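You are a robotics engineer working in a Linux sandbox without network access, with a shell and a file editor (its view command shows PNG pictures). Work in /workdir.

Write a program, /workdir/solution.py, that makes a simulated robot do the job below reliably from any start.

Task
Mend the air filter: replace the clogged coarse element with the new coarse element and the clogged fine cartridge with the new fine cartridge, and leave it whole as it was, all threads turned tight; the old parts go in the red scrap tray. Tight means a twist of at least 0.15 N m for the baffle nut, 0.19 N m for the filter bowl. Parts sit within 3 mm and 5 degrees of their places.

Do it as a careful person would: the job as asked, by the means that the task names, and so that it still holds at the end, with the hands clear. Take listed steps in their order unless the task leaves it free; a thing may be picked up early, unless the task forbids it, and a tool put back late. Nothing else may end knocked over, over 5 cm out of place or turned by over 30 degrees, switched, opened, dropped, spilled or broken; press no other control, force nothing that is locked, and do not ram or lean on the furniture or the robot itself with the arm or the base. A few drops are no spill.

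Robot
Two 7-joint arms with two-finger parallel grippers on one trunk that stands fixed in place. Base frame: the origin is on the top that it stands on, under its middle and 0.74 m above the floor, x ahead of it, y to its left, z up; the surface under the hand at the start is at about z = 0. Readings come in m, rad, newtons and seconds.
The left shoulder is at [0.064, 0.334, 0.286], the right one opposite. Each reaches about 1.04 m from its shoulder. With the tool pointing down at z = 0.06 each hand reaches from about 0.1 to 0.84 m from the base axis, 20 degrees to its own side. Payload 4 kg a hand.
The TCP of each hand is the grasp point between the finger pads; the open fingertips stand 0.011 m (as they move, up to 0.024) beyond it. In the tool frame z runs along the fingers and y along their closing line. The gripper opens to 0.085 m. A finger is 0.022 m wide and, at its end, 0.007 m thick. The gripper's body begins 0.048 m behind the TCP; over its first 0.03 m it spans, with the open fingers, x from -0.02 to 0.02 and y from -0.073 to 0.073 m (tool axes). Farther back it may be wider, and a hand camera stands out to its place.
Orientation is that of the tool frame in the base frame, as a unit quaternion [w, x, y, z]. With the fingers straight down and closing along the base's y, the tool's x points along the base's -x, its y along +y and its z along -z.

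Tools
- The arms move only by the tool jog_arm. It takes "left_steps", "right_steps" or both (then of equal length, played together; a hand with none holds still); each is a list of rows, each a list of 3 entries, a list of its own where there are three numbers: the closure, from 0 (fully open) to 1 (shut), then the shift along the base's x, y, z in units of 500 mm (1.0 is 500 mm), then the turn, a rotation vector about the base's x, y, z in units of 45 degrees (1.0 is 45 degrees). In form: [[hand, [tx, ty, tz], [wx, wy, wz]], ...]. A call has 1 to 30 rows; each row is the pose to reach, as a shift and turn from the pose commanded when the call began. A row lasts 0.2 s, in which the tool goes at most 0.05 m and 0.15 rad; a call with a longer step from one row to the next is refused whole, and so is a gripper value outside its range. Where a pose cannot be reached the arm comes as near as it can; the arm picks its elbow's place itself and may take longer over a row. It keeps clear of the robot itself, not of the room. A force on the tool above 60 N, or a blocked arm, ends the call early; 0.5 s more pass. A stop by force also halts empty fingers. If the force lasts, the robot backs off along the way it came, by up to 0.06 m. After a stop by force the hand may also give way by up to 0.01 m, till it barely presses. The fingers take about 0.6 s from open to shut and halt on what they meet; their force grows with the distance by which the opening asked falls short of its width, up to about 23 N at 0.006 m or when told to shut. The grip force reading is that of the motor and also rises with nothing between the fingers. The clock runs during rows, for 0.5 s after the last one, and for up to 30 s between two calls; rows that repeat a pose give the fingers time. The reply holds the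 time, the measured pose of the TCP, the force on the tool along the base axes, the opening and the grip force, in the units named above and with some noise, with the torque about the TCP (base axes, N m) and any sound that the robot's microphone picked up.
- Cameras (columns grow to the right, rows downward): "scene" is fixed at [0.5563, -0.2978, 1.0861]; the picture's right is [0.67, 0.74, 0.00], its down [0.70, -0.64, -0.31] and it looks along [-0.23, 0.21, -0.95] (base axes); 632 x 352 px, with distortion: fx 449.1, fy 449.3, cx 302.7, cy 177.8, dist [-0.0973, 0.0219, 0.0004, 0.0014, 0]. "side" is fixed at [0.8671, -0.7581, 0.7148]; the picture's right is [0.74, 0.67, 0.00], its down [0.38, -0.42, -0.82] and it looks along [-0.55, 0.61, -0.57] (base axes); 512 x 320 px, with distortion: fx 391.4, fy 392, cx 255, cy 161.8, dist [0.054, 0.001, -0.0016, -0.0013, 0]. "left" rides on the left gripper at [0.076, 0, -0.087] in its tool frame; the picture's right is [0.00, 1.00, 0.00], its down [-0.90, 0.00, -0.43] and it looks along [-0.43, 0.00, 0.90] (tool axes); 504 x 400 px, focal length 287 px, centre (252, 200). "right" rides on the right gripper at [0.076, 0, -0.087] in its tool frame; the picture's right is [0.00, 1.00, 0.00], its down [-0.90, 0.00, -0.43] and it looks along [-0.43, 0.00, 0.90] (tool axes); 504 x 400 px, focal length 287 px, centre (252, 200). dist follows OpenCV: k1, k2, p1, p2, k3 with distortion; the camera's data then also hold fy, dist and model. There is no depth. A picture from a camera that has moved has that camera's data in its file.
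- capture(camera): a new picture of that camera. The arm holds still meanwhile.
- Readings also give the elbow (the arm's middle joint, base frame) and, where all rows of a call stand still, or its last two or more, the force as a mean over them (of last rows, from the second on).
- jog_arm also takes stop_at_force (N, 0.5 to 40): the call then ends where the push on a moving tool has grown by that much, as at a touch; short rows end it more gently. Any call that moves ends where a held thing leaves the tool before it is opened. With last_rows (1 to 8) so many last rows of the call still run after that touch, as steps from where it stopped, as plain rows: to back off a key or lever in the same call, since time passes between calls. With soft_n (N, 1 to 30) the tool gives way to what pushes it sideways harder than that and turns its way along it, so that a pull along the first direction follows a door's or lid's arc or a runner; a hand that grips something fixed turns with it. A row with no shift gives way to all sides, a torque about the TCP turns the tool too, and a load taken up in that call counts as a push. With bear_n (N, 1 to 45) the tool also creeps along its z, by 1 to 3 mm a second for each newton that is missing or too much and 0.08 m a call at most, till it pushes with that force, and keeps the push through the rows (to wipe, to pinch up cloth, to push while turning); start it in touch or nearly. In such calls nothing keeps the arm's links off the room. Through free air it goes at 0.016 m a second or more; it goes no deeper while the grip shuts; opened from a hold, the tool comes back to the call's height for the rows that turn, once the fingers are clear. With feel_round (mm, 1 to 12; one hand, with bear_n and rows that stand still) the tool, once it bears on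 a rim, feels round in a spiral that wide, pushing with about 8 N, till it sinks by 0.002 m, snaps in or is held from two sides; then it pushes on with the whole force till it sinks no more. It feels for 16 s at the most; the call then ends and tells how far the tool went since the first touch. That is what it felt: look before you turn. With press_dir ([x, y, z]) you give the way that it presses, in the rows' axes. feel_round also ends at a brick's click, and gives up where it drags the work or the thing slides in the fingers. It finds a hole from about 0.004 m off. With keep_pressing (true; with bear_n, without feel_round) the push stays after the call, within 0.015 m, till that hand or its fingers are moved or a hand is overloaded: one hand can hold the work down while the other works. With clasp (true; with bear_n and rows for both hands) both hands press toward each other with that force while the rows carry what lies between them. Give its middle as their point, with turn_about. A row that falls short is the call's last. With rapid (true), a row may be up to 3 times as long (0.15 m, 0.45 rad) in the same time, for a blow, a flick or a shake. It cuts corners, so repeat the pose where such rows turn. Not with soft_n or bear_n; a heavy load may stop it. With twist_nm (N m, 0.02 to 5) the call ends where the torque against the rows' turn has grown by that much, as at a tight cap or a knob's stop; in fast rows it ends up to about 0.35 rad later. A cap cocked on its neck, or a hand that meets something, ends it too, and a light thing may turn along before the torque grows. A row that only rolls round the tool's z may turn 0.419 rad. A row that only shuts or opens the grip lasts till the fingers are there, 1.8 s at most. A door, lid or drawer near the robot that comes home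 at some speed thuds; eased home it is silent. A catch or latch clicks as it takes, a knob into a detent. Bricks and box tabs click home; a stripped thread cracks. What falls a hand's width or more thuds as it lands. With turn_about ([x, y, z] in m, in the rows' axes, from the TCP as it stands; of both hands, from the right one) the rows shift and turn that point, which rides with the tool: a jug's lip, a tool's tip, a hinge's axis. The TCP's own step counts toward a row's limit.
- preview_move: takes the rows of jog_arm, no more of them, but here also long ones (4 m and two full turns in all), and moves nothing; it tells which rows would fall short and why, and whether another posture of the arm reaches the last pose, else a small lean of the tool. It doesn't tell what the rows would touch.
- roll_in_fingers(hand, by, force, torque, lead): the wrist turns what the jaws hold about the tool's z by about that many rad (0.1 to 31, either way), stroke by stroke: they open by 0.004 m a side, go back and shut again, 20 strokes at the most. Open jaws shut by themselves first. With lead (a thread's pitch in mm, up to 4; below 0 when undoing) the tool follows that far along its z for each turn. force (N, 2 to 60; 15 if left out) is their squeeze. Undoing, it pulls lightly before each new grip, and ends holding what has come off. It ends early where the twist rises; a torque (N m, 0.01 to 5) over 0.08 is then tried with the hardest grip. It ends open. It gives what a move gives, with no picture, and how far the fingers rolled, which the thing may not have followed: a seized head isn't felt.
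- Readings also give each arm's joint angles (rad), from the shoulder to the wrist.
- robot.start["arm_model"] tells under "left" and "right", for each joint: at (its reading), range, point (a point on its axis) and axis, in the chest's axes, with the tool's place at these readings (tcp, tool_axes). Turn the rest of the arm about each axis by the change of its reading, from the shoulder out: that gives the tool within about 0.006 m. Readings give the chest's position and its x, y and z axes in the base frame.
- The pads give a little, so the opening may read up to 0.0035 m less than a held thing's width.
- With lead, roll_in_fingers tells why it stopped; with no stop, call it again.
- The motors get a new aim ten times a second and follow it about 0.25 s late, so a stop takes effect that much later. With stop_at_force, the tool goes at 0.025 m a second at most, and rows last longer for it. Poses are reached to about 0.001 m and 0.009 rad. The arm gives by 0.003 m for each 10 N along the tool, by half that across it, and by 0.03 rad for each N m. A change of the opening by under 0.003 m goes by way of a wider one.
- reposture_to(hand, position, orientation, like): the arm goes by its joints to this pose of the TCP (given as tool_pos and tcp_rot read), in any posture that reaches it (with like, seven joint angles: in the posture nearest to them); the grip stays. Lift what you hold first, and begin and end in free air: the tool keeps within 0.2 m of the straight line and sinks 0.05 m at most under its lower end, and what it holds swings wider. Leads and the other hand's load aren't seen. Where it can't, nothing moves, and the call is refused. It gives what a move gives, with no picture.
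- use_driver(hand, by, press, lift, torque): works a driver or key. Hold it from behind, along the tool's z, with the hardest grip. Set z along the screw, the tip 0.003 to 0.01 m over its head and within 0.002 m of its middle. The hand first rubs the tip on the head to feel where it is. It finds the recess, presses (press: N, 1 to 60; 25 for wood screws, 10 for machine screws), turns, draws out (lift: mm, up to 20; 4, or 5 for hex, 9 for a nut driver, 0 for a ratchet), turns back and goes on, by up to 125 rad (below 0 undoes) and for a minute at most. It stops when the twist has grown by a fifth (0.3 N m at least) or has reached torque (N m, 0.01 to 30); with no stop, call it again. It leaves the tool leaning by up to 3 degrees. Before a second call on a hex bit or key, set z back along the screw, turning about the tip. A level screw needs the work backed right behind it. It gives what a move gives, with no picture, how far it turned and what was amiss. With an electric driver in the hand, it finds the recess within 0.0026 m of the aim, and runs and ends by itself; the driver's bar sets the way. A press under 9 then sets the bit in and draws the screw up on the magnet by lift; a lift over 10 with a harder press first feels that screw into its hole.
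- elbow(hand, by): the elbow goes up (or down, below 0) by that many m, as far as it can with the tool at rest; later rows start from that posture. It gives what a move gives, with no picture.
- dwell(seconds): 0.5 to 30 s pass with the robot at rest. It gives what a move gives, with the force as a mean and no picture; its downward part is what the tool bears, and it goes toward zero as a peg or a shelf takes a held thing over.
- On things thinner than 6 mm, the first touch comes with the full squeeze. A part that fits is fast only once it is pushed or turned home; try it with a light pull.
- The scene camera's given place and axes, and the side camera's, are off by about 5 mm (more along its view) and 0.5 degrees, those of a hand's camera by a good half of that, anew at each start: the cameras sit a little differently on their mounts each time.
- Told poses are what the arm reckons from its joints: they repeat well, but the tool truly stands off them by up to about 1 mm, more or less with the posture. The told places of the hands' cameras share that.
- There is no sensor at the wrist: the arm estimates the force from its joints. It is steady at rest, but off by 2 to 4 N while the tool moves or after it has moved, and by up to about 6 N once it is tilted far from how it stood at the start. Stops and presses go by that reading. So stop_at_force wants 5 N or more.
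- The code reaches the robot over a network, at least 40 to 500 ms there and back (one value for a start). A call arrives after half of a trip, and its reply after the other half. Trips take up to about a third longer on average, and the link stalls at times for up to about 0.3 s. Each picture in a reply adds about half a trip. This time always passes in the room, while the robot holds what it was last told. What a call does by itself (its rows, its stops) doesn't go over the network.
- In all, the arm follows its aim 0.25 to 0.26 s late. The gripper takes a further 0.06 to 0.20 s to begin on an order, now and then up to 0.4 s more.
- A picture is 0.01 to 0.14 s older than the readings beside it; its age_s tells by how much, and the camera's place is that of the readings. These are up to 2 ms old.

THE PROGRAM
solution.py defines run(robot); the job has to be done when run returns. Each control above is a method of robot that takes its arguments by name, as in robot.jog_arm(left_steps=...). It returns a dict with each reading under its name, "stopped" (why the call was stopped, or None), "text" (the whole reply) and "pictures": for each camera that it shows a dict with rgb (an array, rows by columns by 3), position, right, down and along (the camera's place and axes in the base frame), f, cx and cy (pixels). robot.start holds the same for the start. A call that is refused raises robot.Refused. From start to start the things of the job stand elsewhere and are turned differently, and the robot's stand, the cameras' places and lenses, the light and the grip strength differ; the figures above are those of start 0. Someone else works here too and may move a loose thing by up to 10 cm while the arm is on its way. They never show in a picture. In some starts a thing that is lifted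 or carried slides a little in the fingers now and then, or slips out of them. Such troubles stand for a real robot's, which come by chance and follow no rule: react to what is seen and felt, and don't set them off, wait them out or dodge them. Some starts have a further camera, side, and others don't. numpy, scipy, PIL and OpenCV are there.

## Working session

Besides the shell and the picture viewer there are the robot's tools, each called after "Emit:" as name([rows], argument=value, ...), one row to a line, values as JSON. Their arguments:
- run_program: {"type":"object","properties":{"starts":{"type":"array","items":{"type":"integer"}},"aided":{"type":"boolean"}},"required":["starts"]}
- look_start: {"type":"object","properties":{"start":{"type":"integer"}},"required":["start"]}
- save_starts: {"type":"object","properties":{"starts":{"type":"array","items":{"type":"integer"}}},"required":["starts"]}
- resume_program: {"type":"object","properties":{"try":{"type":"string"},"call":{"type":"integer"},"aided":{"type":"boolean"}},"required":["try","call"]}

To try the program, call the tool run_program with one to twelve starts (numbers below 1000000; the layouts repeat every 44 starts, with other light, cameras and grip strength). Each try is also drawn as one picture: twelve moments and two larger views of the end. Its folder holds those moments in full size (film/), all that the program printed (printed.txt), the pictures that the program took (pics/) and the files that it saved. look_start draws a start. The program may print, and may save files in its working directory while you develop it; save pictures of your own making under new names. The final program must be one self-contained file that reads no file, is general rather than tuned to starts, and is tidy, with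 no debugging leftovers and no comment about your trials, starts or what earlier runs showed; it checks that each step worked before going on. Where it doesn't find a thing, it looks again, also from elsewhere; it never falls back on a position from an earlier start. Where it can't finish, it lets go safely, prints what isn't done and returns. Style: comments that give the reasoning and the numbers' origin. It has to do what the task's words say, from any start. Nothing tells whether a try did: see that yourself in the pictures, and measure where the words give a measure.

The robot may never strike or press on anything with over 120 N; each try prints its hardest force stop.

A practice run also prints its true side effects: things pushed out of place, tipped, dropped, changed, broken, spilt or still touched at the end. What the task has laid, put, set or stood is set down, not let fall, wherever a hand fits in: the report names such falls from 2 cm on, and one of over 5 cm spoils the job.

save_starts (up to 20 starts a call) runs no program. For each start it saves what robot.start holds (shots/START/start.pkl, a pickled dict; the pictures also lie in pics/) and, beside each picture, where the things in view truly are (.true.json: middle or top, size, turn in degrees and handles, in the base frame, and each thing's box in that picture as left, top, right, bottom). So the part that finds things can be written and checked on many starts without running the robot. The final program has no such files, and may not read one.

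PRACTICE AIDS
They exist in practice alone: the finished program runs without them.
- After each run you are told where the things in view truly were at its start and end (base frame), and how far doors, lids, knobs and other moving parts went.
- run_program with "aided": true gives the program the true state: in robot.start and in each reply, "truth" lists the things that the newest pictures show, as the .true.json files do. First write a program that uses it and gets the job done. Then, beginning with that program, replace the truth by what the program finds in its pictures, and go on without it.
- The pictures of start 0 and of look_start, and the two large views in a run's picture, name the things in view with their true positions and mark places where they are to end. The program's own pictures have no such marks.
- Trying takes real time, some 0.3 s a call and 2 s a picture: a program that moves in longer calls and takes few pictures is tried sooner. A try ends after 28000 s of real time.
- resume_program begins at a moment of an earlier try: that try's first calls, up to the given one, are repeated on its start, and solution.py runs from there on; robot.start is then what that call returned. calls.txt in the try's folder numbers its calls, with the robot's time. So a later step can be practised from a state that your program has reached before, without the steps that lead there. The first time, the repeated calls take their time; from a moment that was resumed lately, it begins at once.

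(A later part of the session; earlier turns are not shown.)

```bash
cd /workdir && cat src/d_room.py
```

```text
# ---------------------------------------------------------------------------------------- room

class Room:
    """What is known of the workplace."""

    def __init__(self):
        self.plate = self.tray = self.leaflet = self.bin = None     # poses (x, y, yaw)
        self.bin_score = 0.2                # how well the bin has been seen
        self.extent = np.zeros((2, 2))      # the bench's corners in the plate's frame
        self.cells = grid(np.arange(-0.7, 1.1, 0.02), np.arange(-1.0, 1.0, 0.02), [0])
        self.bare = np.zeros(len(self.cells), bool)     # cells that were seen to be plain bench
        self.taken = []         # places where a load has met something that was not seen
        self.coarse, self.fine = Station(-1, (0.003, 0.106)), Station(1, (0.006, 0.083))
        self.coarse_bowl = Part("coarse filter's bowl", BOWL, ("dark",), self.coarse, "filter")
        self.fine_bowl = Part("fine filter's bowl", BOWL, ("dark",), self.fine, "filter")
        self.nut = Part("baffle nut", NUT, ("blue",), self.coarse, "filter")
        self.old_element = Part("clogged element", ELEMENT, ("brown",), self.coarse, "filter")
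        self.new_element = Part("new element", ELEMENT, ("white",), self.coarse, "lost")
        self.old_cartridge = Part("clogged cartridge", CARTRIDGE, ("brown", "dark"), self.fine,
                                  "filter")
        self.new_cartridge = Part("new cartridge", CARTRIDGE, ("green", "dark"), self.fine, "lost")
        self.parts = [self.coarse_bowl, self.fine_bowl, self.nut, self.old_element,
                      self.new_element, self.old_cartridge, self.new_cartridge]

    def set_plate(self, pose):
        self.plate = pose
        for station in (self.coarse, self.fine):
            self.set_station(station, placed(pose, [station.side * STATION_OFFSET, 0, 0])[0, 0])

    def set_station(self, station, centre):
        station.centre = at_height(centre, 0)
        for part in self.parts:
            if part.station is station and part.place == "filter":
                self.seat(part)

    def seat(self, part):
        part.place, part.axis = "filter", UP
        part.foot = at_height(part.station.centre, part.kind.seat)

    def local(self, pose, points):
        return (points - at_height(pose, 0)) @ spin(pose[2])

    def within(self, pose, half, points):
        return (np.abs(self.local(pose, points)[..., :2]) < half[:2]).all(axis=-1)

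    def on_bench(self, points):
        flat = self.local(self.plate, points)[..., :2]
        return ((flat > self.extent[0] - 0.02) & (flat < self.extent[1] + 0.02)).all(axis=-1)

    def in_tray(self, point):
        return self.tray is not None and self.within(self.tray, TRAY, point)

    def allowed(self, points):
        """Those of the points at which a part may be set down."""
        circles = [(point, 0.04) for point in self.taken]
        circles += [(part.middle, 0.14) for part in self.parts if part.crowded]
        for middle, radius in circles:
            points = points[np.linalg.norm((points - middle)[:, :2], axis=1) > radius]
        return points

    def floor(self, point):
        """The height of what would carry a part that had come to rest at this point."""
        if self.within(self.plate, (0.088, 0.034), point):
            return HOUSING_TOP
        return PLATE[2] * self.within(self.plate, PLATE, point) + TRAY_FLOOR * self.in_tray(point)

    def landing(self, kind, foot, axis):
        """The foot and axis with which a part comes to rest, if it is let go at this pose."""
        middle, stands = foot + axis * kind.height / 2, abs(axis[2]) > 0.5
        sense = 1 if kind.reversible else np.sign(axis[2])
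        axis = sense * UP if stands else unit(at_height(axis, 0))
        height = self.floor(middle) + (kind.height / 2 if stands else kind.radius)
        return at_height(middle, height) - axis * kind.height / 2, axis

    def hide_leaflet(self, view):
        """Its drawings of the parts must not be taken for the parts."""
        if self.leaflet is not None:
            corners = [leaflet_face((-1.04, 1.04), (-0.02, 1.03)),
                       grid((-LEAFLET[0], LEAFLET[0]), [0.193], [0])]
            view.hide_hull(placed(self.leaflet, np.vstack(corners))[0])

    def note_bin(self, view):
        """Keeps the best sight of the parts bin. One from afar is never the best there can be."""
        limit = 0.62 if view.position[2] > 0.55 else 1.0
        seeds = view.blobs("orange", 0.06, 0.002, 0.1, 3)
        seeds = seeds[self.on_bench(seeds) & ~self.within(self.plate, PLATE + 0.08, seeds)]
        if self.bin_score < limit:
            score, pose = find_box(view, "orange", BIN, seeds)
            if score > self.bin_score:
                self.bin, self.bin_score = pose, min(score, limit)

    def note_bench(self, view):
        """Widens the known extent of the bench, and notes where it is bare."""
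        points = self.local(self.plate, bench_points(view))[:, :2]
        if len(points) > 200:
            low, high = np.percentile(points, (0.1, 99.9), axis=0)
            self.extent = np.array([np.minimum(self.extent[0], low), np.maximum(self.extent[1], high)])
        self.bare |= view.read(view.colours["bench"] * view.open, self.cells) > 0.8

    def note_clutter(self, view, point):
        """Notes what a close view shows to be other than bench, within a hand's width of a point."""
        near = np.linalg.norm((self.cells - point)[:, :2], axis=1) < 0.05
        self.bare &= ~(near & (view.read((1 - view.colours["bench"]) * view.open, self.cells) > 0.8))

    def filter_body(self):
        return [block(self.plate, (0, 0, 0), PLATE, 0.002),
                block(self.plate, (0, 0, 0), (0.088, 0.035, HOUSING_TOP), 0.003),   # housings
                block(self.plate, (0, 0, 0), (0.085, 0.05, 0.03), 0.002),           # their clamps
                block(self.plate, (0, 0, 0.035), (0.11, 0.009, 0.009), 0.003)]      # their ports

    def solids(self, skip=()):
        """All that the arms must keep clear of, but for the parts and stations in skip."""
        solids = [rod(*item) for item in MAST]
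        if self.plate is None:      # nothing is known yet, so all that is low counts as taken
            return solids + [box(np.zeros(3), (2, 2, 0.28), np.eye(3), 0)]
        # The bench stands in a corner: walls run behind the leaflet and beyond the fine filter's end.
        solids += [block(self.plate, (self.extent[1, 0] + 0.5, 0, 0), (0.5, 3, 3), 0),
                   block(self.plate, (0, self.extent[1, 1] + 0.51, 0), (3, 0.5, 3), 0)]
        solids += self.filter_body()
        if self.leaflet is not None:    # its face, its back and the hollow between them
            solids += [block(self.leaflet, LEAFLET * (0, 0.5, 0.5), (LEAFLET[0], 0.002, 0.153), 0.012,
                             -np.pi / 6),
                       block(self.leaflet, (0, 0.172, 0.13), (LEAFLET[0], 0.02, 0.133), 0.012),
                       block(self.leaflet, (0, 0.12, 0), (LEAFLET[0], 0.06, 0.09), 0.012)]
        for x, y in ((-1, 0), (1, 0), (0, -1), (0, 1)) if self.tray is not None else ():
            solids.append(block(self.tray, (TRAY - 0.003) * (x, y, 0),
                                np.where((x, y, 0), 0.003, TRAY), 0.004))
        if self.bin is not None:        # a poor fit may be off by 0.07 m, a good one by 0.015 m
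            solids.append(block(self.bin, (0, 0, 0), BIN,
                                np.interp(self.bin_score, (0.45, 0.65), (0.07, 0.015))))
        for station in (self.coarse, self.fine):
            if station not in skip:
                solids.append(drum(station.centre, UP, 0.022, 0.071, 0.002))        # the neck
                solids.append(drum(station.centre, UP, *station.pin, 0.002))
        solids += [drum(part.foot, part.axis, part.kind.radius, part.kind.height, 0.003)
                   for part in self.parts
                   if part.place in ("filter", "bench", "tray") and part not in skip
                   and not (part.place == "filter" and part.station in skip)]
        return solids


# ------------------------------------------------------------------------------------ planning

LYING = (np.pi / 2, -np.pi / 2)     # how far a part is tipped when it lies


@dataclass
class Reach:
    """A pose to work at, which the hand enters and leaves straight up and down."""
    arm: Arm
    pos: np.ndarray
    rot: np.ndarray
    lift: float             # how far above it the hand arrives
    opening: float          # of the fingers, when they are not holding
    postures: np.ndarray    # above it, and at it
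    cost: float
    turn: float = 0.0       # how far the hand may roll there

    @property
    def above(self):
        return self.pos + self.lift * UP


def in_field(pos, rot, points):
    """For each pose of a hand, which points are in its camera's picture, clear of the fingers."""
    local = (points - pos[:, None]) @ rot - CAMERA
    along, down = local @ (-0.43, 0, 0.9), local @ (-0.9, 0, -0.43)
    return (np.abs(local[..., 1]) < 0.7 * along) & (np.abs(down + 0.25 * along) < 0.3 * along)


class Planner:
    """Chooses poses that an arm can reach with room to spare."""

    def __init__(self, room, arms):
        self.room, self.arms = room, arms
        self.failed = []        # reaches that the hand did not get to, so others are better

    def other(self, arm):
        return self.arms[arm is self.arms[0]]

    def solids(self, arm, skip=()):
        """Of the other arm only the column counts here; the rest of it can make way."""
        return self.room.solids(skip) + [rod(*item) for item in column(self.other(arm).chain)]

    def furniture(self, skip=()):
        return self.room.solids(skip) + [rod(*item) for arm in self.arms for item in column(arm.chain)]

    def rate(self, arm, pos, rot, lift, on_hand, skip, slack=0.0):
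        """Postures above and at each pose, and a cost that grows as room gets short."""
        pos, chain = np.broadcast_to(pos, (len(rot), 3)), arm.chain
        low = chain.inverse(pos, rot)
        high, cost = low.copy(), np.full(len(low), np.inf)
        good = chain.usable(low)
        if good.any():
            above = pos + np.multiply.outer(lift, UP)
            high[good] = chain.inverse(above[good], rot[good], low[good])
            good &= chain.usable(high)
        if good.any():
            way = np.linspace(low[good], high[good], 4).reshape(-1, 7)
            room, height = (value.reshape(4, -1)
                            for value in arm.clearance(way, on_hand, self.solids(arm, skip)))
            clear = ((room + slack * np.array([[1], [1], [0.5], [0]]) > 0) & (height > -0.001)).all(axis=0)
            cost[good] = np.where(clear, 3 * np.maximum(1 - room.min(axis=0) / 0.025, 0) ** 2
                                  + 0.05 * high[good, 6] ** 2
                                  + 0.1 * np.abs(high[good, 6] - arm.joints[6]), np.inf)
        for reach in self.failed:
            alike = (np.linalg.norm(pos - reach.pos, axis=1) < 0.03) & (
                (rot * reach.rot).sum(axis=(1, 2)) > 1 + 2 * np.cos(0.45))
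            cost += 2 * (alike & (reach.arm is arm))
        return np.stack([high, low], axis=1), cost

    def sweep(self, arm, pos, lift, opening, skip, turns):
        """An upright reach at which the hand can roll by one of the turns, the larger the better."""
        count = 32
        rot = hand_rotation(np.arange(count) * TURN / count)
        postures, cost = self.rate(arm, pos, rot, lift, hand_balls(opening), skip)
        options = []
        for turn in turns:
            steps = round(turn / TURN * count)
            worst = np.max([np.roll(cost, -step) for step in range(min(steps, 0), max(steps, 0) + 1)],
                           axis=0) + 0.3 * cost + abs(turns[0]) - abs(turn)
            k = np.argmin(worst)
            options.append(Reach(arm, pos, rot[k], lift, opening, postures[k], worst[k],
                                 steps * TURN / count))
        best = min(options, key=lambda reach: reach.cost)
        return best if np.isfinite(best.cost) else None

    def at_filter(self, part, arm, sense):
        """The reach for taking a part off the filter (sense 1) or putting it on (sense -1)."""
        kind, station = part.kind, part.station
        # Up there a load clears the pin and the parts beneath it, and empty fingers clear the part.
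        lift = max(station.pin[1] - kind.seat, kind.height - kind.grip + 0.021) + 0.02
        turns = sense * np.array([2.75, 2.35, 1.95, 1.55, 1.0] if kind.pitch else [0.0])
        return self.sweep(arm, at_height(station.centre, kind.seat + kind.grip), lift,
                          kind.width + 0.018, (station,), turns)

    def from_above(self, part, arm, foot):
        """The reach for taking a standing part with two grips that cross."""
        kind = part.kind
        options = [self.sweep(arm, foot + kind.grip * UP, HOVER - kind.grip, kind.width + spare,
                              (part,), (1.57, -1.57, 1.0, -1.0)) for spare in (0.024, 0.014)]
        options = [reach for reach in options if reach]
        return min(options, key=lambda reach: reach.cost - 80 * reach.opening, default=None)

    def grasps(self, part, arm):
        """The best reach for each way of holding a part as it stands or lies, at each lean."""
        kind, level = part.kind, self.room.floor(part.middle)
        leans = (0, 0.3, -0.3, 0.6, -0.6, 0.8, -0.8, 1.0)
        heading = np.arctan2(part.axis[1], part.axis[0])
        # A way is the yaws that will do, and the points on the part that will do, the best first.
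        if part.lying:
            points = part.foot + np.outer((1, 0.7, 1.3), part.axis * min(kind.height / 2, 0.04))
            ways = [([heading], points), ([heading + np.pi], points)]
            if kind.height < FULL_OPENING - 0.02:   # end to end, if it has rolled against something
                ways.append(([heading - np.pi / 2, heading + np.pi / 2],
                             part.middle + np.outer((0, 0.005, -0.005), np.cross(UP, part.axis))))
        else:
            ways = [(np.arange(24) * TURN / 24, [at_height(part.foot, level + kind.grip - 0.017)])]
        body = [drum(part.foot, part.axis, kind.radius, kind.height, 0)]
        # The solids are padded. Where the part itself is, there must be room for a finger as well.
        balls = part_balls(kind, part.foot, part.axis)
        slack = np.clip(0.006 - gaps(self.furniture((part,)), balls[:, :3], balls[:, 3]).min(), 0, 0.016)
        reaches = []
        for yaws, points in ways:
            lean, yaw, which = grid(leans, yaws, range(len(points))).T
            rot, pos = hand_rotation(yaw, lean), np.array(points)[which.astype(int)]
            # The point goes 6 mm inside of the pads' ends, whose corners stay 3 mm above the floor.
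            pos[:, 2] = np.maximum(pos[:, 2], level + 0.003 + 0.006 * np.cos(lean)
                                   + 0.012 * np.abs(np.sin(lean)))
            pos -= 0.017 * rot[:, :, 2]
            best, lift, span = {}, np.maximum(HOVER - pos[:, 2], 0.07), part.span(rot[0])
            for spare in (0.022, 0.012):
                balls = hand_balls(span + spare)
                postures, cost = self.rate(arm, pos, rot, lift, balls, (part,), slack)
                palm = balls[12:, :3] @ rot.transpose(0, 2, 1) + pos[:, None]
                cost[gaps(body, palm, balls[12:, 3]).min(axis=1) < 0.002] = np.inf
                cost += 2 * np.abs(lean) + 80 * (0.022 - spare) + (span != kind.width) + (which > 0)
                for k in np.flatnonzero(np.isfinite(cost)):
                    if lean[k] not in best or cost[k] < best[lean[k]].cost:
                        best[lean[k]] = Reach(arm, pos[k], rot[k], lift[k], span + spare,
                                              postures[k], cost[k])
            reaches += best.values()
        return reaches

    def placings(self, arm, part, hold, spots, tips, lift=0.065):
        """Reaches that set a held part down on spots (point, cost), tipped so far; best first."""
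        points, costs = (np.array([spot[k] for spot in spots]) for k in (0, 1))
        kind, (foot, axis), reaches = part.kind, hold, []
        end_on = abs(axis[1]) > 0.7
        opening = (kind.height if end_on else kind.width) + 0.016
        balls = np.vstack([hand_balls(opening), part_balls(kind, foot, axis)])
        for tipped in tips if len(points) else ():
            lean = (np.arctan2(axis[0], -axis[2]) + tipped + np.pi) % TURN - np.pi
            if end_on:      # it stays level however the hand leans
                lean = 0.0 if tipped == LYING[0] else np.inf
            if abs(lean) > 1.3:
                continue
            which, yaws = grid(range(len(points)), np.arange(16) * TURN / 16).T
            which, rot = which.astype(int), hand_rotation(yaws, lean)
            middle = foot + axis * kind.height / 2
            height = kind.height / 2 * abs(np.cos(tipped)) + kind.radius * abs(np.sin(tipped))
            # The fingertips may touch down first, if that leaves the part only a few mm to fall.
            tips_below = (balls[:12, 3] - (balls[:12, :3] - middle) @ rot[0, 2]).max()
            pos = points[which] + np.clip(tips_below, height, height + 0.009) * UP - rot @ middle
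            postures, cost = self.rate(arm, pos, rot, lift, balls, (part,))
            reaches += [Reach(arm, pos[k], rot[k], lift, opening, postures[k], cost[k] + costs[which[k]])
                        for k in np.flatnonzero(np.isfinite(cost))]
        return sorted(reaches, key=lambda reach: reach.cost)

    def in_tray(self, arm, part, hold):
        """The reach that puts a held part in the tray: standing, else a little aslant, else lying."""
        offsets = grid(np.linspace(-0.057, 0.057, 7), np.linspace(-0.036, 0.036, 5), [TRAY_FLOOR])
        spots = [(point, 3 * np.linalg.norm(point - part.station.centre))
                 for point in self.room.allowed(placed(self.room.tray, offsets)[0])]
        for tips in ((0, np.pi), (0.16, -0.16), LYING):
            for reach in self.placings(arm, part, hold, spots, tips, 0.055):
                return reach
        return None

    def spots(self, part, arms):
        """Free places on the bench that these arms reach, the roomiest near its filter first."""
        room = self.room
        shape = len(np.unique(room.cells[:, 0])), -1
        # Gaps left by small things close up; a hand's width is kept from the bench's edge.
        bare = cv2.morphologyEx(room.bare.reshape(shape).astype(np.uint8), cv2.MORPH_CLOSE,
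                                np.ones((3, 3), np.uint8))
        cells = room.allowed(room.cells[cv2.erode(bare, np.ones((5, 5), np.uint8)).ravel() > 0])
        edge = room.local(room.plate, cells)[:, :2]
        edge = np.minimum(edge - room.extent[0], room.extent[1] - edge).min(axis=1)
        solids = self.furniture((part,))
        space = np.min([gaps(solids, cells + height * UP, 0) for height in (0.01, 0.06, 0.13)], axis=0)
        cost = (3 * np.linalg.norm(cells - part.station.centre, axis=1)
                + 3 * ramp(space, 0.11, 0.04) ** 2 + ramp(edge, 0.13, 0.05))
        cost[(space < 0.045) | (edge < 0.05)] = np.inf
        for arm in arms:
            out = np.linalg.norm((cells - arm.chain.points[0])[:, :2], axis=1)
            cost += ramp(out, 0.3, 0.24) + ramp(out, 0.6, 0.7) + np.where(
                (out < 0.245) | (out > 0.7), np.inf, 0)
        chosen = []
        for k in np.argsort(cost)[:np.isfinite(cost).sum()]:
            if all(np.linalg.norm(cells[k] - cells[j]) > 0.035 for j in chosen):
                chosen.append(k)
            if len(chosen) == 12:
                break
        return list(zip(cells[chosen], cost[chosen]))

    def handy_spots(self, part, giver, taker):
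        """Free places from which the taker can pick the part up from above; and dearer, others."""
        handy = []
        for point, cost in self.spots(part, [giver, taker]):
            reach = self.from_above(part, taker, point)
            handy += [(point, cost + reach.cost)] if reach else []
            if len(handy) == 4:
                break
        return handy + [(point, cost + 8) for point, cost in self.spots(part, [giver])[::2]]

    def standing(self, arm, part, hold, spots):
        return self.placings(arm, part, hold, spots, (0, np.pi) if part.kind.reversible else (0,))

    def any_grasps(self, part, taker):
        """Either arm's grasps, the best first, each with the hold that it gives."""
        grasps = sorted((reach for arm in self.arms for reach in self.grasps(part, arm)),
                        key=lambda reach: reach.cost + 1.5 * (reach.arm is not taker))
        return [(reach, part.hold(reach.pos, reach.rot)) for reach in grasps]

    def erecting(self, part, grasps, spots):
        """The one of the grasps after which a part is best stood on one of that arm's spots."""
        best, least = None, np.inf
        for reach, hold in grasps:
            # A part that is hemmed in is better moved first than grasped aslant with no room to spare.
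            if reach.cost < min(least, grasps[0][0].cost + 4):
                for place in self.standing(reach.arm, part, hold, spots[reach.arm])[:1]:
                    if reach.cost + place.cost < least:
                        best, least = reach, reach.cost + place.cost
        return best

    def aside(self, arm, part, hold, taker):
        """The reach that leaves a held part handy for the taker.

        It is stood up if the hold allows that, or else laid so that the next grasp will.
        """
        spots = {arm: self.handy_spots(part, arm, taker)}
        for reach in self.standing(arm, part, hold, spots[arm]):
            return reach
        spots[self.other(arm)] = self.handy_spots(part, self.other(arm), taker)
        options, tried = self.placings(arm, part, hold, spots[arm], LYING), []
        for reach in options:
            foot, axis = self.room.landing(part.kind, reach.pos + reach.rot @ hold[0], reach.rot @ hold[1])
            if len(tried) < 24 and not any(np.linalg.norm(foot - laid.foot) < 0.1 and axis @ laid.axis > 0.8
                                           for laid in tried):
                tried.append(replace(part, foot=foot, axis=axis))
                grasps = [grasp for grasp in self.any_grasps(tried[-1], taker) if grasp[0].cost < 3.5]
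                if self.erecting(tried[-1], grasps, spots):
                    return reach
        return next(iter(options), None)

    def shifting(self, part, taker):
        """A grasp after which a part can be left handier for the taker; standing, if possible."""
        grasps = self.any_grasps(part, taker)
        spots = {arm: self.handy_spots(part, arm, taker) for arm in {reach.arm for reach, _ in grasps}}
        return self.erecting(part, grasps, spots) or next(
            (reach for reach, hold in grasps
             if self.placings(reach.arm, part, hold, spots[reach.arm], LYING + (0,))), None)

    def for_fitting(self, part, taker):
        """A grasp, and whether it is the last: one that holds the part upright and centred."""
        reach = part.upright and self.from_above(part, taker, part.foot)
        return (reach, True) if reach and reach.cost < 4 else (self.shifting(part, taker), False)

    def for_scrapping(self, part, taker):
        """A grasp, and whether it is the last: one with which the part can go in the tray."""
        for reach, hold in self.any_grasps(part, taker)[:8]:
            if self.in_tray(reach.arm, part, hold):
                return reach, True
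        return self.shifting(part, taker), False

    def work_zone(self, arm):
        """The space that an arm is likely to need, as solids."""
        room = self.room
        points = [room.coarse.centre, room.fine.centre]
        points += [part.foot for part in room.parts if part.place == "bench"]
        points += [] if room.tray is None else [room.tray]
        shoulder = arm.chain.points[1]
        return [solid for point in points for solid in (
            rod(at_height(point, 0), at_height(point, 0.45), 0.09),
            rod(at_height(point, 0.45), at_height((shoulder + at_height(point, 0)) / 2, 0.65), 0.06))]

    def rests(self, arm, needed):
        """Postures in which an idle arm is less in the other's way than now, the best first."""
        chain, now = arm.chain, arm.joints
        bearing, out, height = grid(np.arange(24) * TURN / 24, (0.2, 0.3, 0.42), (0.34, 0.44)).T
        pos = at_height(chain.points[0], 0) + out[:, None] * spin(bearing)[:, :, 0] + np.outer(height, UP)
        joints = chain.inverse(pos, hand_rotation(bearing))
        joints = np.vstack([joints * [1, 1, 1, 1, 1, 1, 0] + [0, 0, 0, 0, 0, 0, roll]
                            for roll in (-1.6, 0, 1.6)])
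        joints = np.vstack([now, joints[chain.usable(joints)]])
        centres, radii = arm_balls(chain, joints, arm.on_hand())
        solids = self.solids(arm) + self.other(arm).solids()
        room = arm.clearance(joints, arm.on_hand(), solids)[0]
        cost = (30 * ramp(gaps(needed, centres, radii).min(axis=1), 0.06, -0.06)
                + (ramp(gaps(self.work_zone(self.other(arm)), centres, radii), 0.1, -0.1) ** 2).sum(axis=1)
                + 2 * ramp(room, 0.06, 0.02) + 0.15 * np.linalg.norm(joints - now, axis=1))
        cost[1:] += np.where(room[1:] > 0.02, 1.0, np.inf)
        joints, cost, staying = joints[cost < cost[0]], cost[cost < cost[0]], cost[0]
        if len(joints):     # one that lies beyond the mast or the other arm is hard to get to
            way = np.linspace(now, joints, 10)[2:].reshape(-1, 7)
            cost += 6 * (arm.clearance(way, arm.on_hand(), solids)[0].reshape(8, -1).min(axis=0) < 0)
        return [joints[k] for k in np.argsort(cost) if cost[k] < staying]

    def viewpoints(self, interest):
        """Reaches from which a hand camera sees most of the cells of interest, the best first."""
        cells, reaches = self.room.cells[interest > 0], []
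        bearing, out, yaw = grid(np.arange(16) * TURN / 16, (0.27, 0.4, 0.55), np.arange(6) * TURN / 6).T
        rot = hand_rotation(bearing + yaw)
        for arm in self.arms:
            pos = at_height(arm.chain.points[0], 0.3) + out[:, None] * spin(bearing)[:, :, 0]
            postures, cost = self.rate(arm, pos, rot, 0.0, arm.on_hand(), ())
            effort = 1 + 0.1 * np.linalg.norm(postures[:, 0] - arm.joints, axis=1)
            gain = in_field(pos, rot, cells) @ interest[interest > 0] / effort
            reaches += [Reach(arm, pos[k], rot[k], 0.0, arm.opening, postures[k], -gain[k])
                        for k in np.flatnonzero(cost < 1)]
        return sorted(reaches, key=lambda reach: reach.cost)

    def close_views(self, part):
        """Reaches from which a hand camera has a clear view of a part, the best first."""
        bearing, out, yaw, height, lean = grid(np.arange(8) * TURN / 8, (0.04, 0.12, 0.2),
                                               np.arange(8) * TURN / 8, (0.16, 0.25), (0, 0.5, -0.5)).T
        rot = hand_rotation(yaw, lean)
        pos = at_height(part.middle, 0) + out[:, None] * spin(bearing)[:, :, 0] + np.outer(height, UP)
        sight = pos + rot @ CAMERA - part.middle
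        effort = 10 * np.linalg.norm(sight, axis=1) + np.abs(lean)
        if not part.sure:
            effort += 4 * ramp(np.abs(unit(sight) @ part.axis), 0.6, 0.4)
        useful = np.flatnonzero(in_field(pos, rot, part.middle[None])[:, 0])
        rays = part.middle + np.linspace(0.15, 1, 18)[:, None, None] * sight[useful]
        effort[useful] += 4 * ramp(gaps(self.furniture((part,)), rays, 0).min(axis=0), 0.015, -0.005)
        reaches = []
        for arm in self.arms:
            postures, cost = self.rate(arm, pos[useful], rot[useful], 0.0, arm.on_hand(), ())
            cost += effort[useful] + 2 * np.linalg.norm(pos[useful] - arm.pos, axis=1)
            reaches += [Reach(arm, pos[useful[k]], rot[useful[k]], 0.0, arm.opening, postures[k], cost[k])
                        for k in np.flatnonzero(np.isfinite(cost))]
        return sorted(reaches, key=lambda reach: reach.cost)
```

```bash
cd /workdir && sed -n 1,340p src/e_job.py
```

```text
# ----------------------------------------------------------------------------------------- job

class Job:
    def __init__(self, robot):
        self.robot = robot
        readings = dict(robot.start)
        self.arms = [Arm(robot, side, readings) for side in ("left", "right")]
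        self.room = Room()
        self.planner = Planner(self.room, self.arms)
        self.fixed = [name for name in ("scene", "side") if name in robot.start["pictures"]]
        self.offsets = {}       # corrections to the told places of the fixed cameras

    # ---- seeing

    def view(self, camera, picture):
        view = View(picture)
        view.position += self.offsets.get(camera, 0)
        balls = [np.column_stack([np.linspace(one, other, 30), np.full(30, radius)])
                 for one, other, radius in MAST + [r for arm in self.arms for r in column(arm.chain)]]
        for arm in self.arms:
            on_hand = arm.on_hand()
            centres, radii = arm_balls(arm.chain, arm.joints, on_hand)
            centres[0, :len(on_hand)] = on_hand[:, :3] @ arm.rot.T + arm.pos
            own = np.column_stack([centres[0], radii])
            # A hand's camera sees its own fingers and load, but not what it is mounted on.
            balls.append(own[:len(on_hand)][on_hand[:, 2] > -0.08] if camera == arm.side else own)
        balls = np.vstack(balls)
        view.hide_robot(balls[:, :3], balls[:, 3])
        return view

    def capture(self, camera):
        return self.view(camera, self.robot.capture(camera=camera)["pictures"][camera])

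    def look(self, camera):
        view = self.capture(camera)
        self.room.hide_leaflet(view)
        self.room.note_bin(view)
        return view

    def survey(self):
        """Finds the filter, and then the room around it."""
        room = self.room
        views = {name: self.view(name, picture)
                 for name, picture in self.robot.start["pictures"].items()}
        for count in range(5):
            plate = find_plate(views.values())
            if plate is not None:
                room.set_plate(plate)
                return self.map_room(views)
            # The arms hide it. Drawn in high up they show more, and turned they look another way.
            for arm in self.arms:
                shoulder = at_height(arm.chain.points[1], 0.42)
                self.move_high(arm, shoulder + (0.2 + 0.05 * count, 0, 0), count * TURN / 5)
            views = {name: self.capture(name) for name in views}
        raise Setback("the filter is nowhere to be seen")

    def move_high(self, arm, pos, yaw):
        rot = hand_rotation(yaw + np.array([0, np.pi]))
        postures, cost = self.planner.rate(arm, pos, rot, 0.0, arm.on_hand(), ())
        k = np.argmin(cost)
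        if np.isfinite(cost[k]):
            self.go(arm, postures[k, 0], pos, rot[k])

    def map_room(self, views):
        """Lines the fixed cameras up with the plate, and finds all else that these views show."""
        room = self.room
        for name in self.fixed:
            fit = fit_plate(views[name], room.plate)
            if fit is not None:
                shift = at_height(room.plate - fit, 0)
                views[name].position += shift
                self.offsets[name] = self.offsets.get(name, 0) + shift
        leaflet = find_leaflet(views.values(), room.plate)
        room.leaflet = room.leaflet if leaflet is None else leaflet
        for view in views.values():
            room.hide_leaflet(view)
            room.note_bench(view)
        for view in views.values():
            room.note_bin(view)
        self.spot_tray(views.values())
        for part in (room.new_element, room.new_cartridge):
            self.spot_part(part, views.values())

    def spot_tray(self, views):
        score, tray = max((find_box(view, "red", TRAY, view.blobs("red", TRAY[2], 0.002, 0.05, 3))
                           for view in views), key=lambda result: result[0])
        if score > 0.45:
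            room = self.room
            for part in room.parts:
                if part.place == "tray":        # what is in it goes along with it
                    part.foot = part.foot + at_height(tray - room.tray, 0)
            room.tray = tray
        return score > 0.45

    def fits(self, part, view, near):
        """Yields scored poses (score, foot, axis) that a loose part may have in this view."""
        room, kind, shown = self.room, part.kind, view.sight.copy()
        for other in room.parts:
            if (other is not part and other.place in ("filter", "bench", "tray")
                    and set(other.colours) & set(part.colours)):
                balls = part_balls(other.kind, other.foot, other.axis)[:, :3]
                view.hide_hull(balls + 0.4 * (balls - other.middle))
        seeds = [seed for level in (0.0, HOUSING_TOP) for seed in part_seeds(view, part, level)
                 if abs(room.floor(seed) - level) < 0.01 and room.on_bench(seed)
                 and (part.fallen or not room.within(room.plate, PLATE, seed))]
        if near:
            seeds = [part.anchor] + [seed for seed in seeds
                                     if 0.012 < np.linalg.norm((seed - part.anchor)[:2]) < 0.14]
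        fits = list(find_part(view, part, [at_height(seed, room.floor(seed)) for seed in seeds]))
        view.sight = shown
        fixtures = room.filter_body() + [rod(*item) for arm in self.arms for item in column(arm.chain)]
        for score, foot, axis in fits:
            fit = replace(part, foot=foot, axis=axis)
            if gaps(fixtures, fit.middle, 0) < min(kind.radius, kind.height / 2) - 0.008:
                continue
            # From some sides a standing and a lying part look alike; then it stays as it was.
            score -= (0.03 if part.fallen or part.misses else 0.15) * (fit.lying != part.lying)
            score -= 0.2 * sum(np.linalg.norm(fit.middle - miss) < 0.03 for miss in part.misses)
            if part.foot is not None:   # less evidence will do where it is expected
                moved = np.linalg.norm((fit.anchor - part.anchor)[:2])
                score += near * ramp(moved, 0.045, 0.025) - 0.08 * moved
            yield score, foot, axis

    def spot_part(self, part, views, near=0.0):
        """Looks for a loose part all over the bench, or with that much trust near its last place."""
        fits = [(*fit, view) for view in views for fit in self.fits(part, view, near)]
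        score, foot, axis, view = max(fits, key=lambda fit: fit[0], default=(0, None, None, None))
        if score < 0.6:
            return False
        same = axis @ part.axis
        part.foot, part.axis = foot, axis
        if part is self.room.new_cartridge:
            sense = find_foot(view, part)
            part.sure = bool(sense or (part.sure and abs(same) > 0.8 and part.place != "lost"))
            if (sense or same) < 0:
                part.turn_over()
        part.place = "tray" if self.room.in_tray(part.middle) else "bench"
        return True

    def confirm(self, part, view):
        """Whether a close view shows the part about where it should be. If not, it is lost."""
        if not self.spot_part(part, [view], near=0.18):
            part.misses.append(part.middle)
            part.place = "lost"
        return part.place != "lost"

    def inspect(self, part):
        """Goes for a close look at a part, and for another if its ends could not be told apart."""
        for _ in range(3):
            arm = self.visit(self.planner.close_views(part))
            if arm and not self.confirm(part, self.look(arm.side)):
                return False
            if part.sure or not arm:
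                break
        part.sure = True        # a wrong guess will show once it stands
        return True

    def tour(self, around):
        """Yields ever new views: first from where the cameras are, then of what is still unseen."""
        room, cells = self.room, self.room.cells
        interest = room.on_bench(cells) / (1 + (np.linalg.norm((cells - around)[:, :2], axis=1) / 0.2) ** 2)
        interest[gaps(self.planner.solids(self.arms[0]), cells + 0.075 * UP, 0) < 0] *= 0.1
        arm, from_afar = min(self.arms, key=lambda arm: np.linalg.norm(arm.pos - around)), 0.0
        for count in range(12):
            for camera in ([arm.side] if arm else []) + (self.fixed if count % 2 == 0 else []):
                view = self.look(camera)
                yield view
                seen = view.read(view.colours["bench"] * view.open, cells)
                if camera in self.fixed:
                    from_afar = np.maximum(from_afar, seen)
                else:
                    interest *= 1 - 0.7 * seen
            arm = self.visit(self.planner.viewpoints(interest * (1 - 0.7 * from_afar)))
            if arm:
                interest[in_field(arm.pos[None], arm.rot[None], cells)[0]] *= 0.4

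    def seek(self, part):
        """Searches the bench for a part. What seems to be it from afar is checked from close by."""
        last = replace(part)
        for view in self.tour(self.room.coarse.centre if part.foot is None else part.foot):
            while self.spot_part(part, [view]):
                if self.inspect(part):
                    return
                part.foot, part.axis = last.foot, last.axis
        part.misses.clear()
        raise Setback(f"the {part.name} is nowhere to be seen")

    def seek_tray(self):
        room = self.room
        if not any(self.spot_tray([view]) for view in self.tour(room.fine.centre)):
            raise Setback("the scrap tray is nowhere to be seen")

    # ---- moving

    def go(self, arm, goal, pos, rot):
        """Takes an arm to a posture by a free way. Tells whether there was one."""
        solids = self.planner.solids(arm) + self.planner.other(arm).solids()
        on_hand = arm.on_hand()
        path = route(arm.chain, arm.joints, goal, on_hand,
                     lambda joints: np.minimum(*arm.clearance(joints, on_hand, solids)),
                     arm.part is not None)
        if path:
            arm.drive(path, pos, rot)
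        return bool(path)

    def make_way(self, arm, postures):
        """Has the other arm stand clear of this one's way through the postures."""
        other = self.planner.other(arm)
        way = np.vstack([np.linspace(one, two, 4) for one, two in zip(postures, postures[1:])])
        tcp, _, points, _ = arm.chain.forward(way)
        needed = [solid for k in range(len(way)) for solid in (
            rod(points[k, 1], points[k, 3], 0.06), rod(points[k, 3], points[k, 5], 0.055),
            rod(points[k, 5], tcp[k], 0.1))]
        for goal in self.planner.rests(other, needed)[:4]:
            if self.go(other, goal, *(item[0] for item in other.chain.forward(goal)[:2])):
                return

    def travel(self, reach):
        """Brings the hand to above a reach."""
        arm = reach.arm
        if np.linalg.norm(arm.pos - reach.above) > 0.03:
            self.make_way(arm, [arm.joints, *reach.postures])
        self.planner.failed.append(reach)       # till it is proved otherwise
        if not self.go(arm, reach.postures[0], reach.above, reach.rot):
            raise Setback(f"the {arm.side} arm has no free way to {reach.above.round(2)}")
        self.planner.failed.pop()

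    def visit(self, reaches):
        """Goes to one of the first of these reaches, and tells with which arm."""
        for reach in reaches[:20:4]:
            with suppress(Setback):
                self.travel(reach)
                return reach.arm
        return None

    def approach(self, reach):
        """Brings the empty hand to above a reach, with the fingers set for it."""
        if abs(reach.arm.opening - reach.opening) > 0.003:
            reach.arm.open(reach.opening)
        self.travel(reach)

    def descend(self, reach):
        arm = reach.arm
        if arm.probe(reach.pos[2], 10) and arm.probe(reach.pos[2], 10):
            self.planner.failed.append(reach)
            raise Setback(f"something is under the {arm.side} hand at {arm.pos.round(3)}")
        if not arm.arrive():
            arm.glide(reach.pos, reach.rot)

    def lower(self, arm, height):
        """Lowers the load till it touches, and tells how far above the expected height that is.

        An early stop may be the force reading's own error, so it is tried once more, harder.
        """
        for force in (6, 9):
            if not arm.probe(height - 0.012, force):
                raise Setback(f"nothing bears the {arm.part.name} where it should")
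            if arm.pos[2] < height + 0.002:
                break
        return arm.pos[2] - height

    def let_go(self, reach):
        reach.arm.open(reach.opening)
        reach.arm.glide(at_height(reach.arm.pos, reach.above[2]))

    # ---- loose parts

    def look_around(self, reach, skip=None):
        """Looks down from above a reach, since what is near it may have been moved meanwhile."""
        view = self.look(reach.arm.side)
        for part in self.room.parts:
            if (part is not skip and part.place in ("bench", "tray") and view.misses(part)
                    and np.linalg.norm((part.foot - reach.pos)[:2]) < 0.2):
                self.spot_part(part, [view])
        return view

    def set_down(self, arm, plan):
        """Sets the load down where the plan has it after a look from above."""
        room, part, looked_from = self.room, arm.part, None
        for _ in range(6):
            reach = plan()
            if not reach:
                break
            self.travel(reach)
            if looked_from is not None and np.linalg.norm(reach.pos - looked_from) < 0.05:
                return self.touch_down(reach)
            looked_from, view = reach.pos, self.look_around(reach)
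            if room.in_tray(reach.pos):
                self.check_tray(view)
            else:
                room.note_clutter(view, arm.foot)
        raise Setback(f"there is no place for the {part.name}")

    def check_tray(self, view):
        if not (self.spot_tray([view]) or self.spot_tray([self.look(name) for name in self.fixed])):
            self.room.tray = None
            raise Setback("the scrap tray has gone")

    def touch_down(self, reach):
        room, arm, part = self.room, reach.arm, reach.arm.part
        if self.lower(arm, reach.pos[2]) > MOST_SLIDE:
            room.taken.append(arm.foot)
            raise Setback(f"something is under the {part.name}")
        part.foot, part.axis = room.landing(part.kind, arm.foot, arm.rot @ arm.hold[1])
        part.place = "tray" if room.in_tray(part.middle) else "bench"
        self.let_go(reach)

    def put_aside(self, arm, taker=None):
        part = arm.part
        self.set_down(arm, lambda: self.planner.aside(arm, part, arm.hold, taker or part.station.arm))

    def grasp(self, part, reach):
        """Takes a part and lifts it.

        A grip centres a standing part only along the closing line, so if the hand can roll there, a
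        second grip follows across the first; after it the part's axis is the tool's.
        """
        arm = reach.arm
        self.descend(reach)
        try:
            arm.shut(part)
        except Setback:
            part.misses.append(part.middle)
            raise
        if reach.turn:
            for sense in (1,) if abs(reach.turn) > 1.4 else (1, -1, 1):
                arm.regrip(part, reach.pos, sense * reach.turn)
            part.foot = at_height(arm.pos, part.foot[2])
        arm.carry(part)
        arm.glide(reach.pos + 0.06 * UP)

    def make_room(self, part):
        """Moves the nearest loose neighbour away from a part. Tells whether there was one."""
        room, shifting = self.room, self.planner.shifting
        away = {other: np.linalg.norm((other.middle - part.middle)[:2])
                for other in room.parts if other is not part and other.place == "bench"}
        for other in sorted(away, key=away.get):
            if away[other] < 0.14 and shifting(other, other.station.arm):
                part.crowded = True
```

```bash
cd /workdir && sed -n 341,700p src/e_job.py
```

```text
                self.put_aside(self.fetch(other, lambda *job: (shifting(*job), True), other.station.arm))
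                return True
        return False

    def fetch(self, part, plan, taker):
        """Gets a loose part into a hand as the plan wants it, if need be after moving it first."""
        looks = []      # the reaches that were planned when it was seen from close by
        for _ in range(24):
            if part.lying and not part.sure:
                self.inspect(part)
            if part.place == "lost":
                self.seek(part)
            reach, last = plan(part, taker)
            if not reach and self.make_room(part):
                continue
            if not reach:
                part.place = "lost"     # it may not be just where it is thought to be
                raise Setback(f"no hand can get at the {part.name}")
            self.approach(reach)
            # It may have been moved at any time, so the hand looks once more when it has got there.
            if len(looks) > 2 or (looks and looks[-1].arm is reach.arm
                                  and np.linalg.norm(looks[-1].pos - reach.pos) < 0.03):
                self.grasp(part, reach)
                if last:
                    return reach.arm
                self.put_aside(reach.arm, taker)
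                looks = []
            else:
                view = self.look_around(reach, part)
                there = self.confirm(part, view) if view.shows(part) else self.inspect(part)
                looks = looks + [reach] if there else []
        raise Setback(f"the {part.name} could not be picked up")

    # ---- the filter

    def at_filter(self, part, sense):
        reach = self.planner.at_filter(part, part.station.arm, sense)
        if not reach:
            raise Setback(f"there is no room to work at the {part.name}")
        return reach

    def choose_arms(self):
        """Each filter gets the arm that has most room at it; one arm for both saves making way."""
        room, costs = self.room, {}
        for arm, bowl in itertools.product(self.arms, (room.coarse_bowl, room.fine_bowl)):
            reach = self.planner.at_filter(bowl, arm, 1)
            out = np.linalg.norm((bowl.foot - arm.chain.points[0])[:2])
            costs[arm, bowl.station] = (reach.cost if reach else 99) + 2 * ramp(out, 0.3, 0.22) + out
        room.coarse.arm, room.fine.arm = min(
            itertools.product(self.arms, repeat=2),
            key=lambda pair: (costs[pair[0], room.coarse] + costs[pair[1], room.fine]
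                              + 5 * (pair[0] is not pair[1])))

    def prepare(self):
        """Sees everything that the job needs before the filter is opened."""
        room = self.room
        if room.plate is None:
            self.survey()
        for _ in range(3):
            self.choose_arms()
            reach = self.at_filter(room.coarse_bowl, 1)
            self.approach(reach)
            views = {name: self.capture(name) for name in self.fixed + [reach.arm.side]}
            close = views[reach.arm.side]
            plate, axis = fit_plate(close, room.plate), find_plug(close, room.coarse.centre)
            if axis is None:
                room.plate = None
                self.planner.failed.append(reach)
                raise Setback("the filter does not show from close by")
            # From here the plate's ends are hidden, so it gives only the direction.
            yaw = (room.plate if plate is None else plate)[2]
            plate = axis + spin(yaw) @ (STATION_OFFSET, 0, yaw)
            swapped = nut_vote(close, plate) < -0.1
            if swapped:
                room.extent = -room.extent[::-1]
            room.set_plate(plate + [0, 0, np.pi * swapped])
            self.map_room(views)
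            if not swapped:
                break
        if room.tray is None:
            self.seek_tray()
        for part in (room.new_element, room.new_cartridge):
            if part.place == "lost":
                self.seek(part)

    def feel_axis(self, part, reach):
        """Finds a filter's axis by touch: a grip on a fixed part draws the hand onto its middle.

        One grip tells the place along its closing line, so two that cross tell all of it.
        """
        room, arm, station = self.room, reach.arm, part.station
        lines, places = [arm.rot[:2, 1]], [arm.rot[:2, 1] @ arm.pos[:2]]
        for sense in (1, -1) * 3:
            arm.regrip(part, reach.pos, sense * min(reach.turn, np.pi / 2))
            lines, places = [lines[-1], arm.rot[:2, 1]], [places[-1], arm.rot[:2, 1] @ arm.pos[:2]]
            before, reach.pos = reach.pos, at_height(np.linalg.solve(lines, places), reach.pos[2])
            if sense < 0 and np.linalg.norm(reach.pos - before) < 0.001:
                break
        if not room.coarse.felt:    # the whole plate was seen off by as much
            room.set_plate(room.plate + at_height(reach.pos - station.centre, 0))
        room.set_station(station, reach.pos)
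        station.felt = True

    def unscrew(self, part, reach):
        """Turns stroke by stroke till the part follows a light pull."""
        arm, kind = reach.arm, part.kind
        lead = kind.pitch * reach.turn / TURN
        pos, rows = reach.pos + np.clip(part.rise, 0, kind.travel) * UP, []
        for _ in range(int(1.5 * kind.travel / lead) + 2):
            part.rise += lead
            end = reach.pos + np.clip(part.rise, 0, kind.travel) * UP
            rows += arm.rolling(pos, reach.rot, reach.turn, end[2] - pos[2])
            # Pulled 3 mm, the arm gives and the part feels 10 N if the thread still holds.
            arm.send(rows + [(1.0, end + 0.003 * UP, rows[-1][2])] * 2)
            arm.check_grip(part)
            if arm.pos[2] > end[2] + 0.0016:
                return
            pos, rows = end, arm.regripping(kind, end, -reach.turn)
        raise Setback(f"the {part.name} does not come off its thread")

    def take_off(self, part):
        """Takes a part off the filter and lifts it clear."""
        reach, kind, station = self.at_filter(part, 1), part.kind, part.station
        arm = reach.arm
        self.approach(reach)
        try:
            self.descend(replace(reach, pos=reach.pos + np.clip(part.rise, 0, kind.travel) * UP))
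            arm.shut(part)
        except Setback:
            if part.fallen:
                part.place = "lost"
            elif not self.room.coarse.felt:
                self.room.plate = None
            raise
        part.fallen = False
        if not station.felt:
            self.feel_axis(part, reach)
        if kind.pitch:
            self.unscrew(part, reach)
        part.foot = arm.pos - kind.grip * UP
        arm.carry(part)
        if arm.probe(reach.above[2], 20) and arm.probe(reach.above[2], 20):
            arm.part = None
            self.room.seat(part)
            raise Setback(f"the {part.name} is stuck")
        arm.arrive()
        return arm

    def insert(self, part, reach):
        """Lowers a held part onto its stud, spigot or neck, and feels round if it sits on the rim."""
        arm, kind = reach.arm, part.kind
        self.travel(reach)
        home = kind.seat + kind.travel + arm.pos[2] - arm.foot[2]
        self.lower(arm, home)
        for feeling in (False, True):
            if feeling:
                arm.press(10, feel_round=5)
            if arm.pos[2] < home + MOST_SLIDE and (not kind.pitch or self.start_thread(part, reach)):
                return
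        raise Setback(f"the {part.name} does not go onto its place")

    def start_thread(self, part, reach):
        """Makes the first stroke, slowly and with a light push, and tells if the thread has taken."""
        arm, kind = reach.arm, part.kind
        centre, (pos, rot) = part.station.centre, (arm.pos - 0.0015 * UP, arm.aim[1])
        lead = kind.pitch * reach.turn / TURN
        arm.send([(1.0, centre + spin(share * reach.turn) @ (pos - centre) + share * lead * UP,
                   spin(share * reach.turn) @ rot) for share in np.linspace(0, 1, 22)])
        height, (pos, rot) = arm.pos[2], arm.aim
        arm.send([(1.0, at_height(pos, height + 0.003), rot)] * 2)
        if arm.pos[2] > height + 0.0016:
            arm.send(arm.rolling(*arm.aim, -reach.turn))
            return False
        arm.send([(1.0, at_height(pos, height), rot)])
        part.rise = kind.travel + lead
        return True

    def tighten(self, part, reach, twist):
        """Tells whether the part stands this twist. The hand ends open."""
        arm, angle = reach.arm, min(0.7, abs(reach.turn) / 2)
        arm.regrip(part, reach.pos + max(part.rise, 0) * UP, arm.roll_to(spin(reach.turn / 2) @ reach.rot))
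        tight = arm.call("roll_in_fingers", "rose to the torque", hand=arm.side, by=angle, force=60,
                         torque=twist)
        arm.open(part.kind.width + 0.01)
        part.rise -= 0 if tight else part.kind.pitch * angle / TURN
        return tight

    def screw_home(self, part, reach):
        """Turns stroke by stroke till the twist rises, then tightens."""
        arm, kind = reach.arm, part.kind
        lead = kind.pitch * reach.turn / TURN
        # The first grip may be one in which the part has slid, so the fingers open where they are.
        arm.open(kind.width + 0.01)
        while part.rise > -0.25 * kind.travel:
            pos = reach.pos + max(part.rise, 0) * UP
            arm.regrip(part, pos, arm.roll_to(reach.rot))
            stopped = arm.send(arm.rolling(pos, arm.aim[1], reach.turn, max(lead, -max(part.rise, 0))),
                               "torque grew", twist_nm=0.25)
            part.rise -= kind.pitch * arm.roll_to(reach.rot) / TURN
            if (stopped or part.rise < 0) and self.tighten(part, reach, kind.twists[0]):
                break
        else:       # it must be home by now, so the fingers are too weak for the twist aimed at
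            if not any(self.tighten(part, reach, twist) for twist in kind.twists[1:]):
                raise Setback(f"the {part.name} does not get tight")
        if part.rise > 0.35 * kind.travel:
            raise Setback(f"the {part.name} jammed before it was home")

    # ---- the steps

    def remove(self, part):
        """Takes a part off and stands it on the bench."""
        if self.room.plate is None:
            self.prepare()
        if part.place == "filter":
            self.put_aside(self.take_off(part))
        elif part.place == "lost":
            self.seek(part)

    def scrap(self, part):
        """Takes a clogged part off and puts it in the tray, with the other arm if it is too far."""
        planner = self.planner
        taker = min(self.arms, key=lambda arm: abs(
            np.linalg.norm((self.room.tray - arm.chain.points[0])[:2]) - 0.45))
        arm = self.take_off(part) if part.place == "filter" else None
        if arm and not planner.in_tray(arm, part, arm.hold):
            self.put_aside(arm, taker)
        if part.place == "lost":
            self.seek(part)
        if part.place == "tray" and not planner.any_grasps(part, taker):
            return      # it has fallen in, and the fingers do not fit in beside it
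        if part.place != "hand":
            arm = self.fetch(part, planner.for_scrapping, taker)
        self.set_down(arm, lambda: planner.in_tray(arm, part, arm.hold))
        self.spot_part(part, [self.look(arm.side)], near=0.18)
        if part.place != "tray":
            raise Setback(f"the {part.name} is not in the tray")

    def fit(self, part):
        """Puts a part on the filter and turns it tight. What a setback left there comes off first."""
        arm, kind = part.station.arm, part.kind
        if part.place == "filter":
            self.take_off(part)
        else:
            self.fetch(part, self.planner.for_fitting, arm)
        reach = self.at_filter(part, -1)
        self.insert(part, reach)
        if not kind.pitch:
            arm.press(15)
        arm.part = None
        self.room.seat(part)
        if kind.pitch:
            self.screw_home(part, reach)
        self.let_go(reach)

    def recover(self):
        """After a setback: hands up, loads on the bench, and nothing taken for granted."""
        for arm in self.arms:
            part = arm.part
            if arm.lost_load:
                arm.part, part.place, part.foot, part.fallen = None, "lost", arm.foot, True
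                if np.linalg.norm((part.foot - part.station.centre)[:2]) < 0.01:
                    self.room.seat(part)        # it has most likely fallen straight onto its place
                self.robot.dwell(seconds=2)     # it may roll for a while
            if not arm.part and arm.closure == 1:
                arm.open(max(arm.opening + 0.016, 0.05))
            if arm.pos[2] < 0.2:
                arm.rise(min(arm.pos[2] + 0.09, 0.21))
            if arm.part:
                self.put_aside(arm)
        if self.room.plate is not None and self.room.tray is None:
            self.seek_tray()

    def withdraw(self):
        """Takes the hands well clear of everything."""
        with suppress(Setback):
            self.recover()
        for arm in self.arms:
            if arm.part:    # there is no good place for it, so it goes onto whatever is below
                arm.probe(arm.pos[2] - arm.foot[2], 8)
                arm.open(arm.opening + 0.016)
                arm.rise(arm.pos[2] + 0.09)
            if arm.pos[2] < 0.29:
                self.move_high(arm, at_height(arm.pos, 0.3), np.arctan2(-arm.rot[0, 1], arm.rot[1, 1]))

    def attempt(self, step, *arguments):
        """Runs a step till it works, eight times at the most."""
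        for count in range(8):
            try:
                if count:
                    self.recover()
                step(*arguments)
                return True
            except Setback as setback:
                print(f"Setback: {setback}")
        return False

    def run(self):
        room = self.room
        # Assembly follows the leaflet: element, nut, cartridge, bowls.
        steps = [("find the filter, the tray and the new parts", self.prepare),
                 ("take off the coarse filter's bowl", self.remove, room.coarse_bowl),
                 ("take off the baffle nut", self.remove, room.nut),
                 ("put the clogged element in the tray", self.scrap, room.old_element),
                 ("fit the new element", self.fit, room.new_element),
                 ("tighten the baffle nut", self.fit, room.nut),
                 ("take off the fine filter's bowl", self.remove, room.fine_bowl),
                 ("put the clogged cartridge in the tray", self.scrap, room.old_cartridge),
                 ("fit the new cartridge", self.fit, room.new_cartridge),
                 ("tighten the fine filter's bowl", self.fit, room.fine_bowl),
                 ("tighten the coarse filter's bowl", self.fit, room.coarse_bowl)]
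        while steps and self.attempt(*steps[0][1:]):
            steps.pop(0)
        self.attempt(self.withdraw)
        if steps:
            print("Not done: " + "; ".join(step[0] for step in steps) + ".")
        else:
            print("Both inserts are replaced, all threads are tight, the old parts are in the tray.")


def run(robot):
    Job(robot).run()
```

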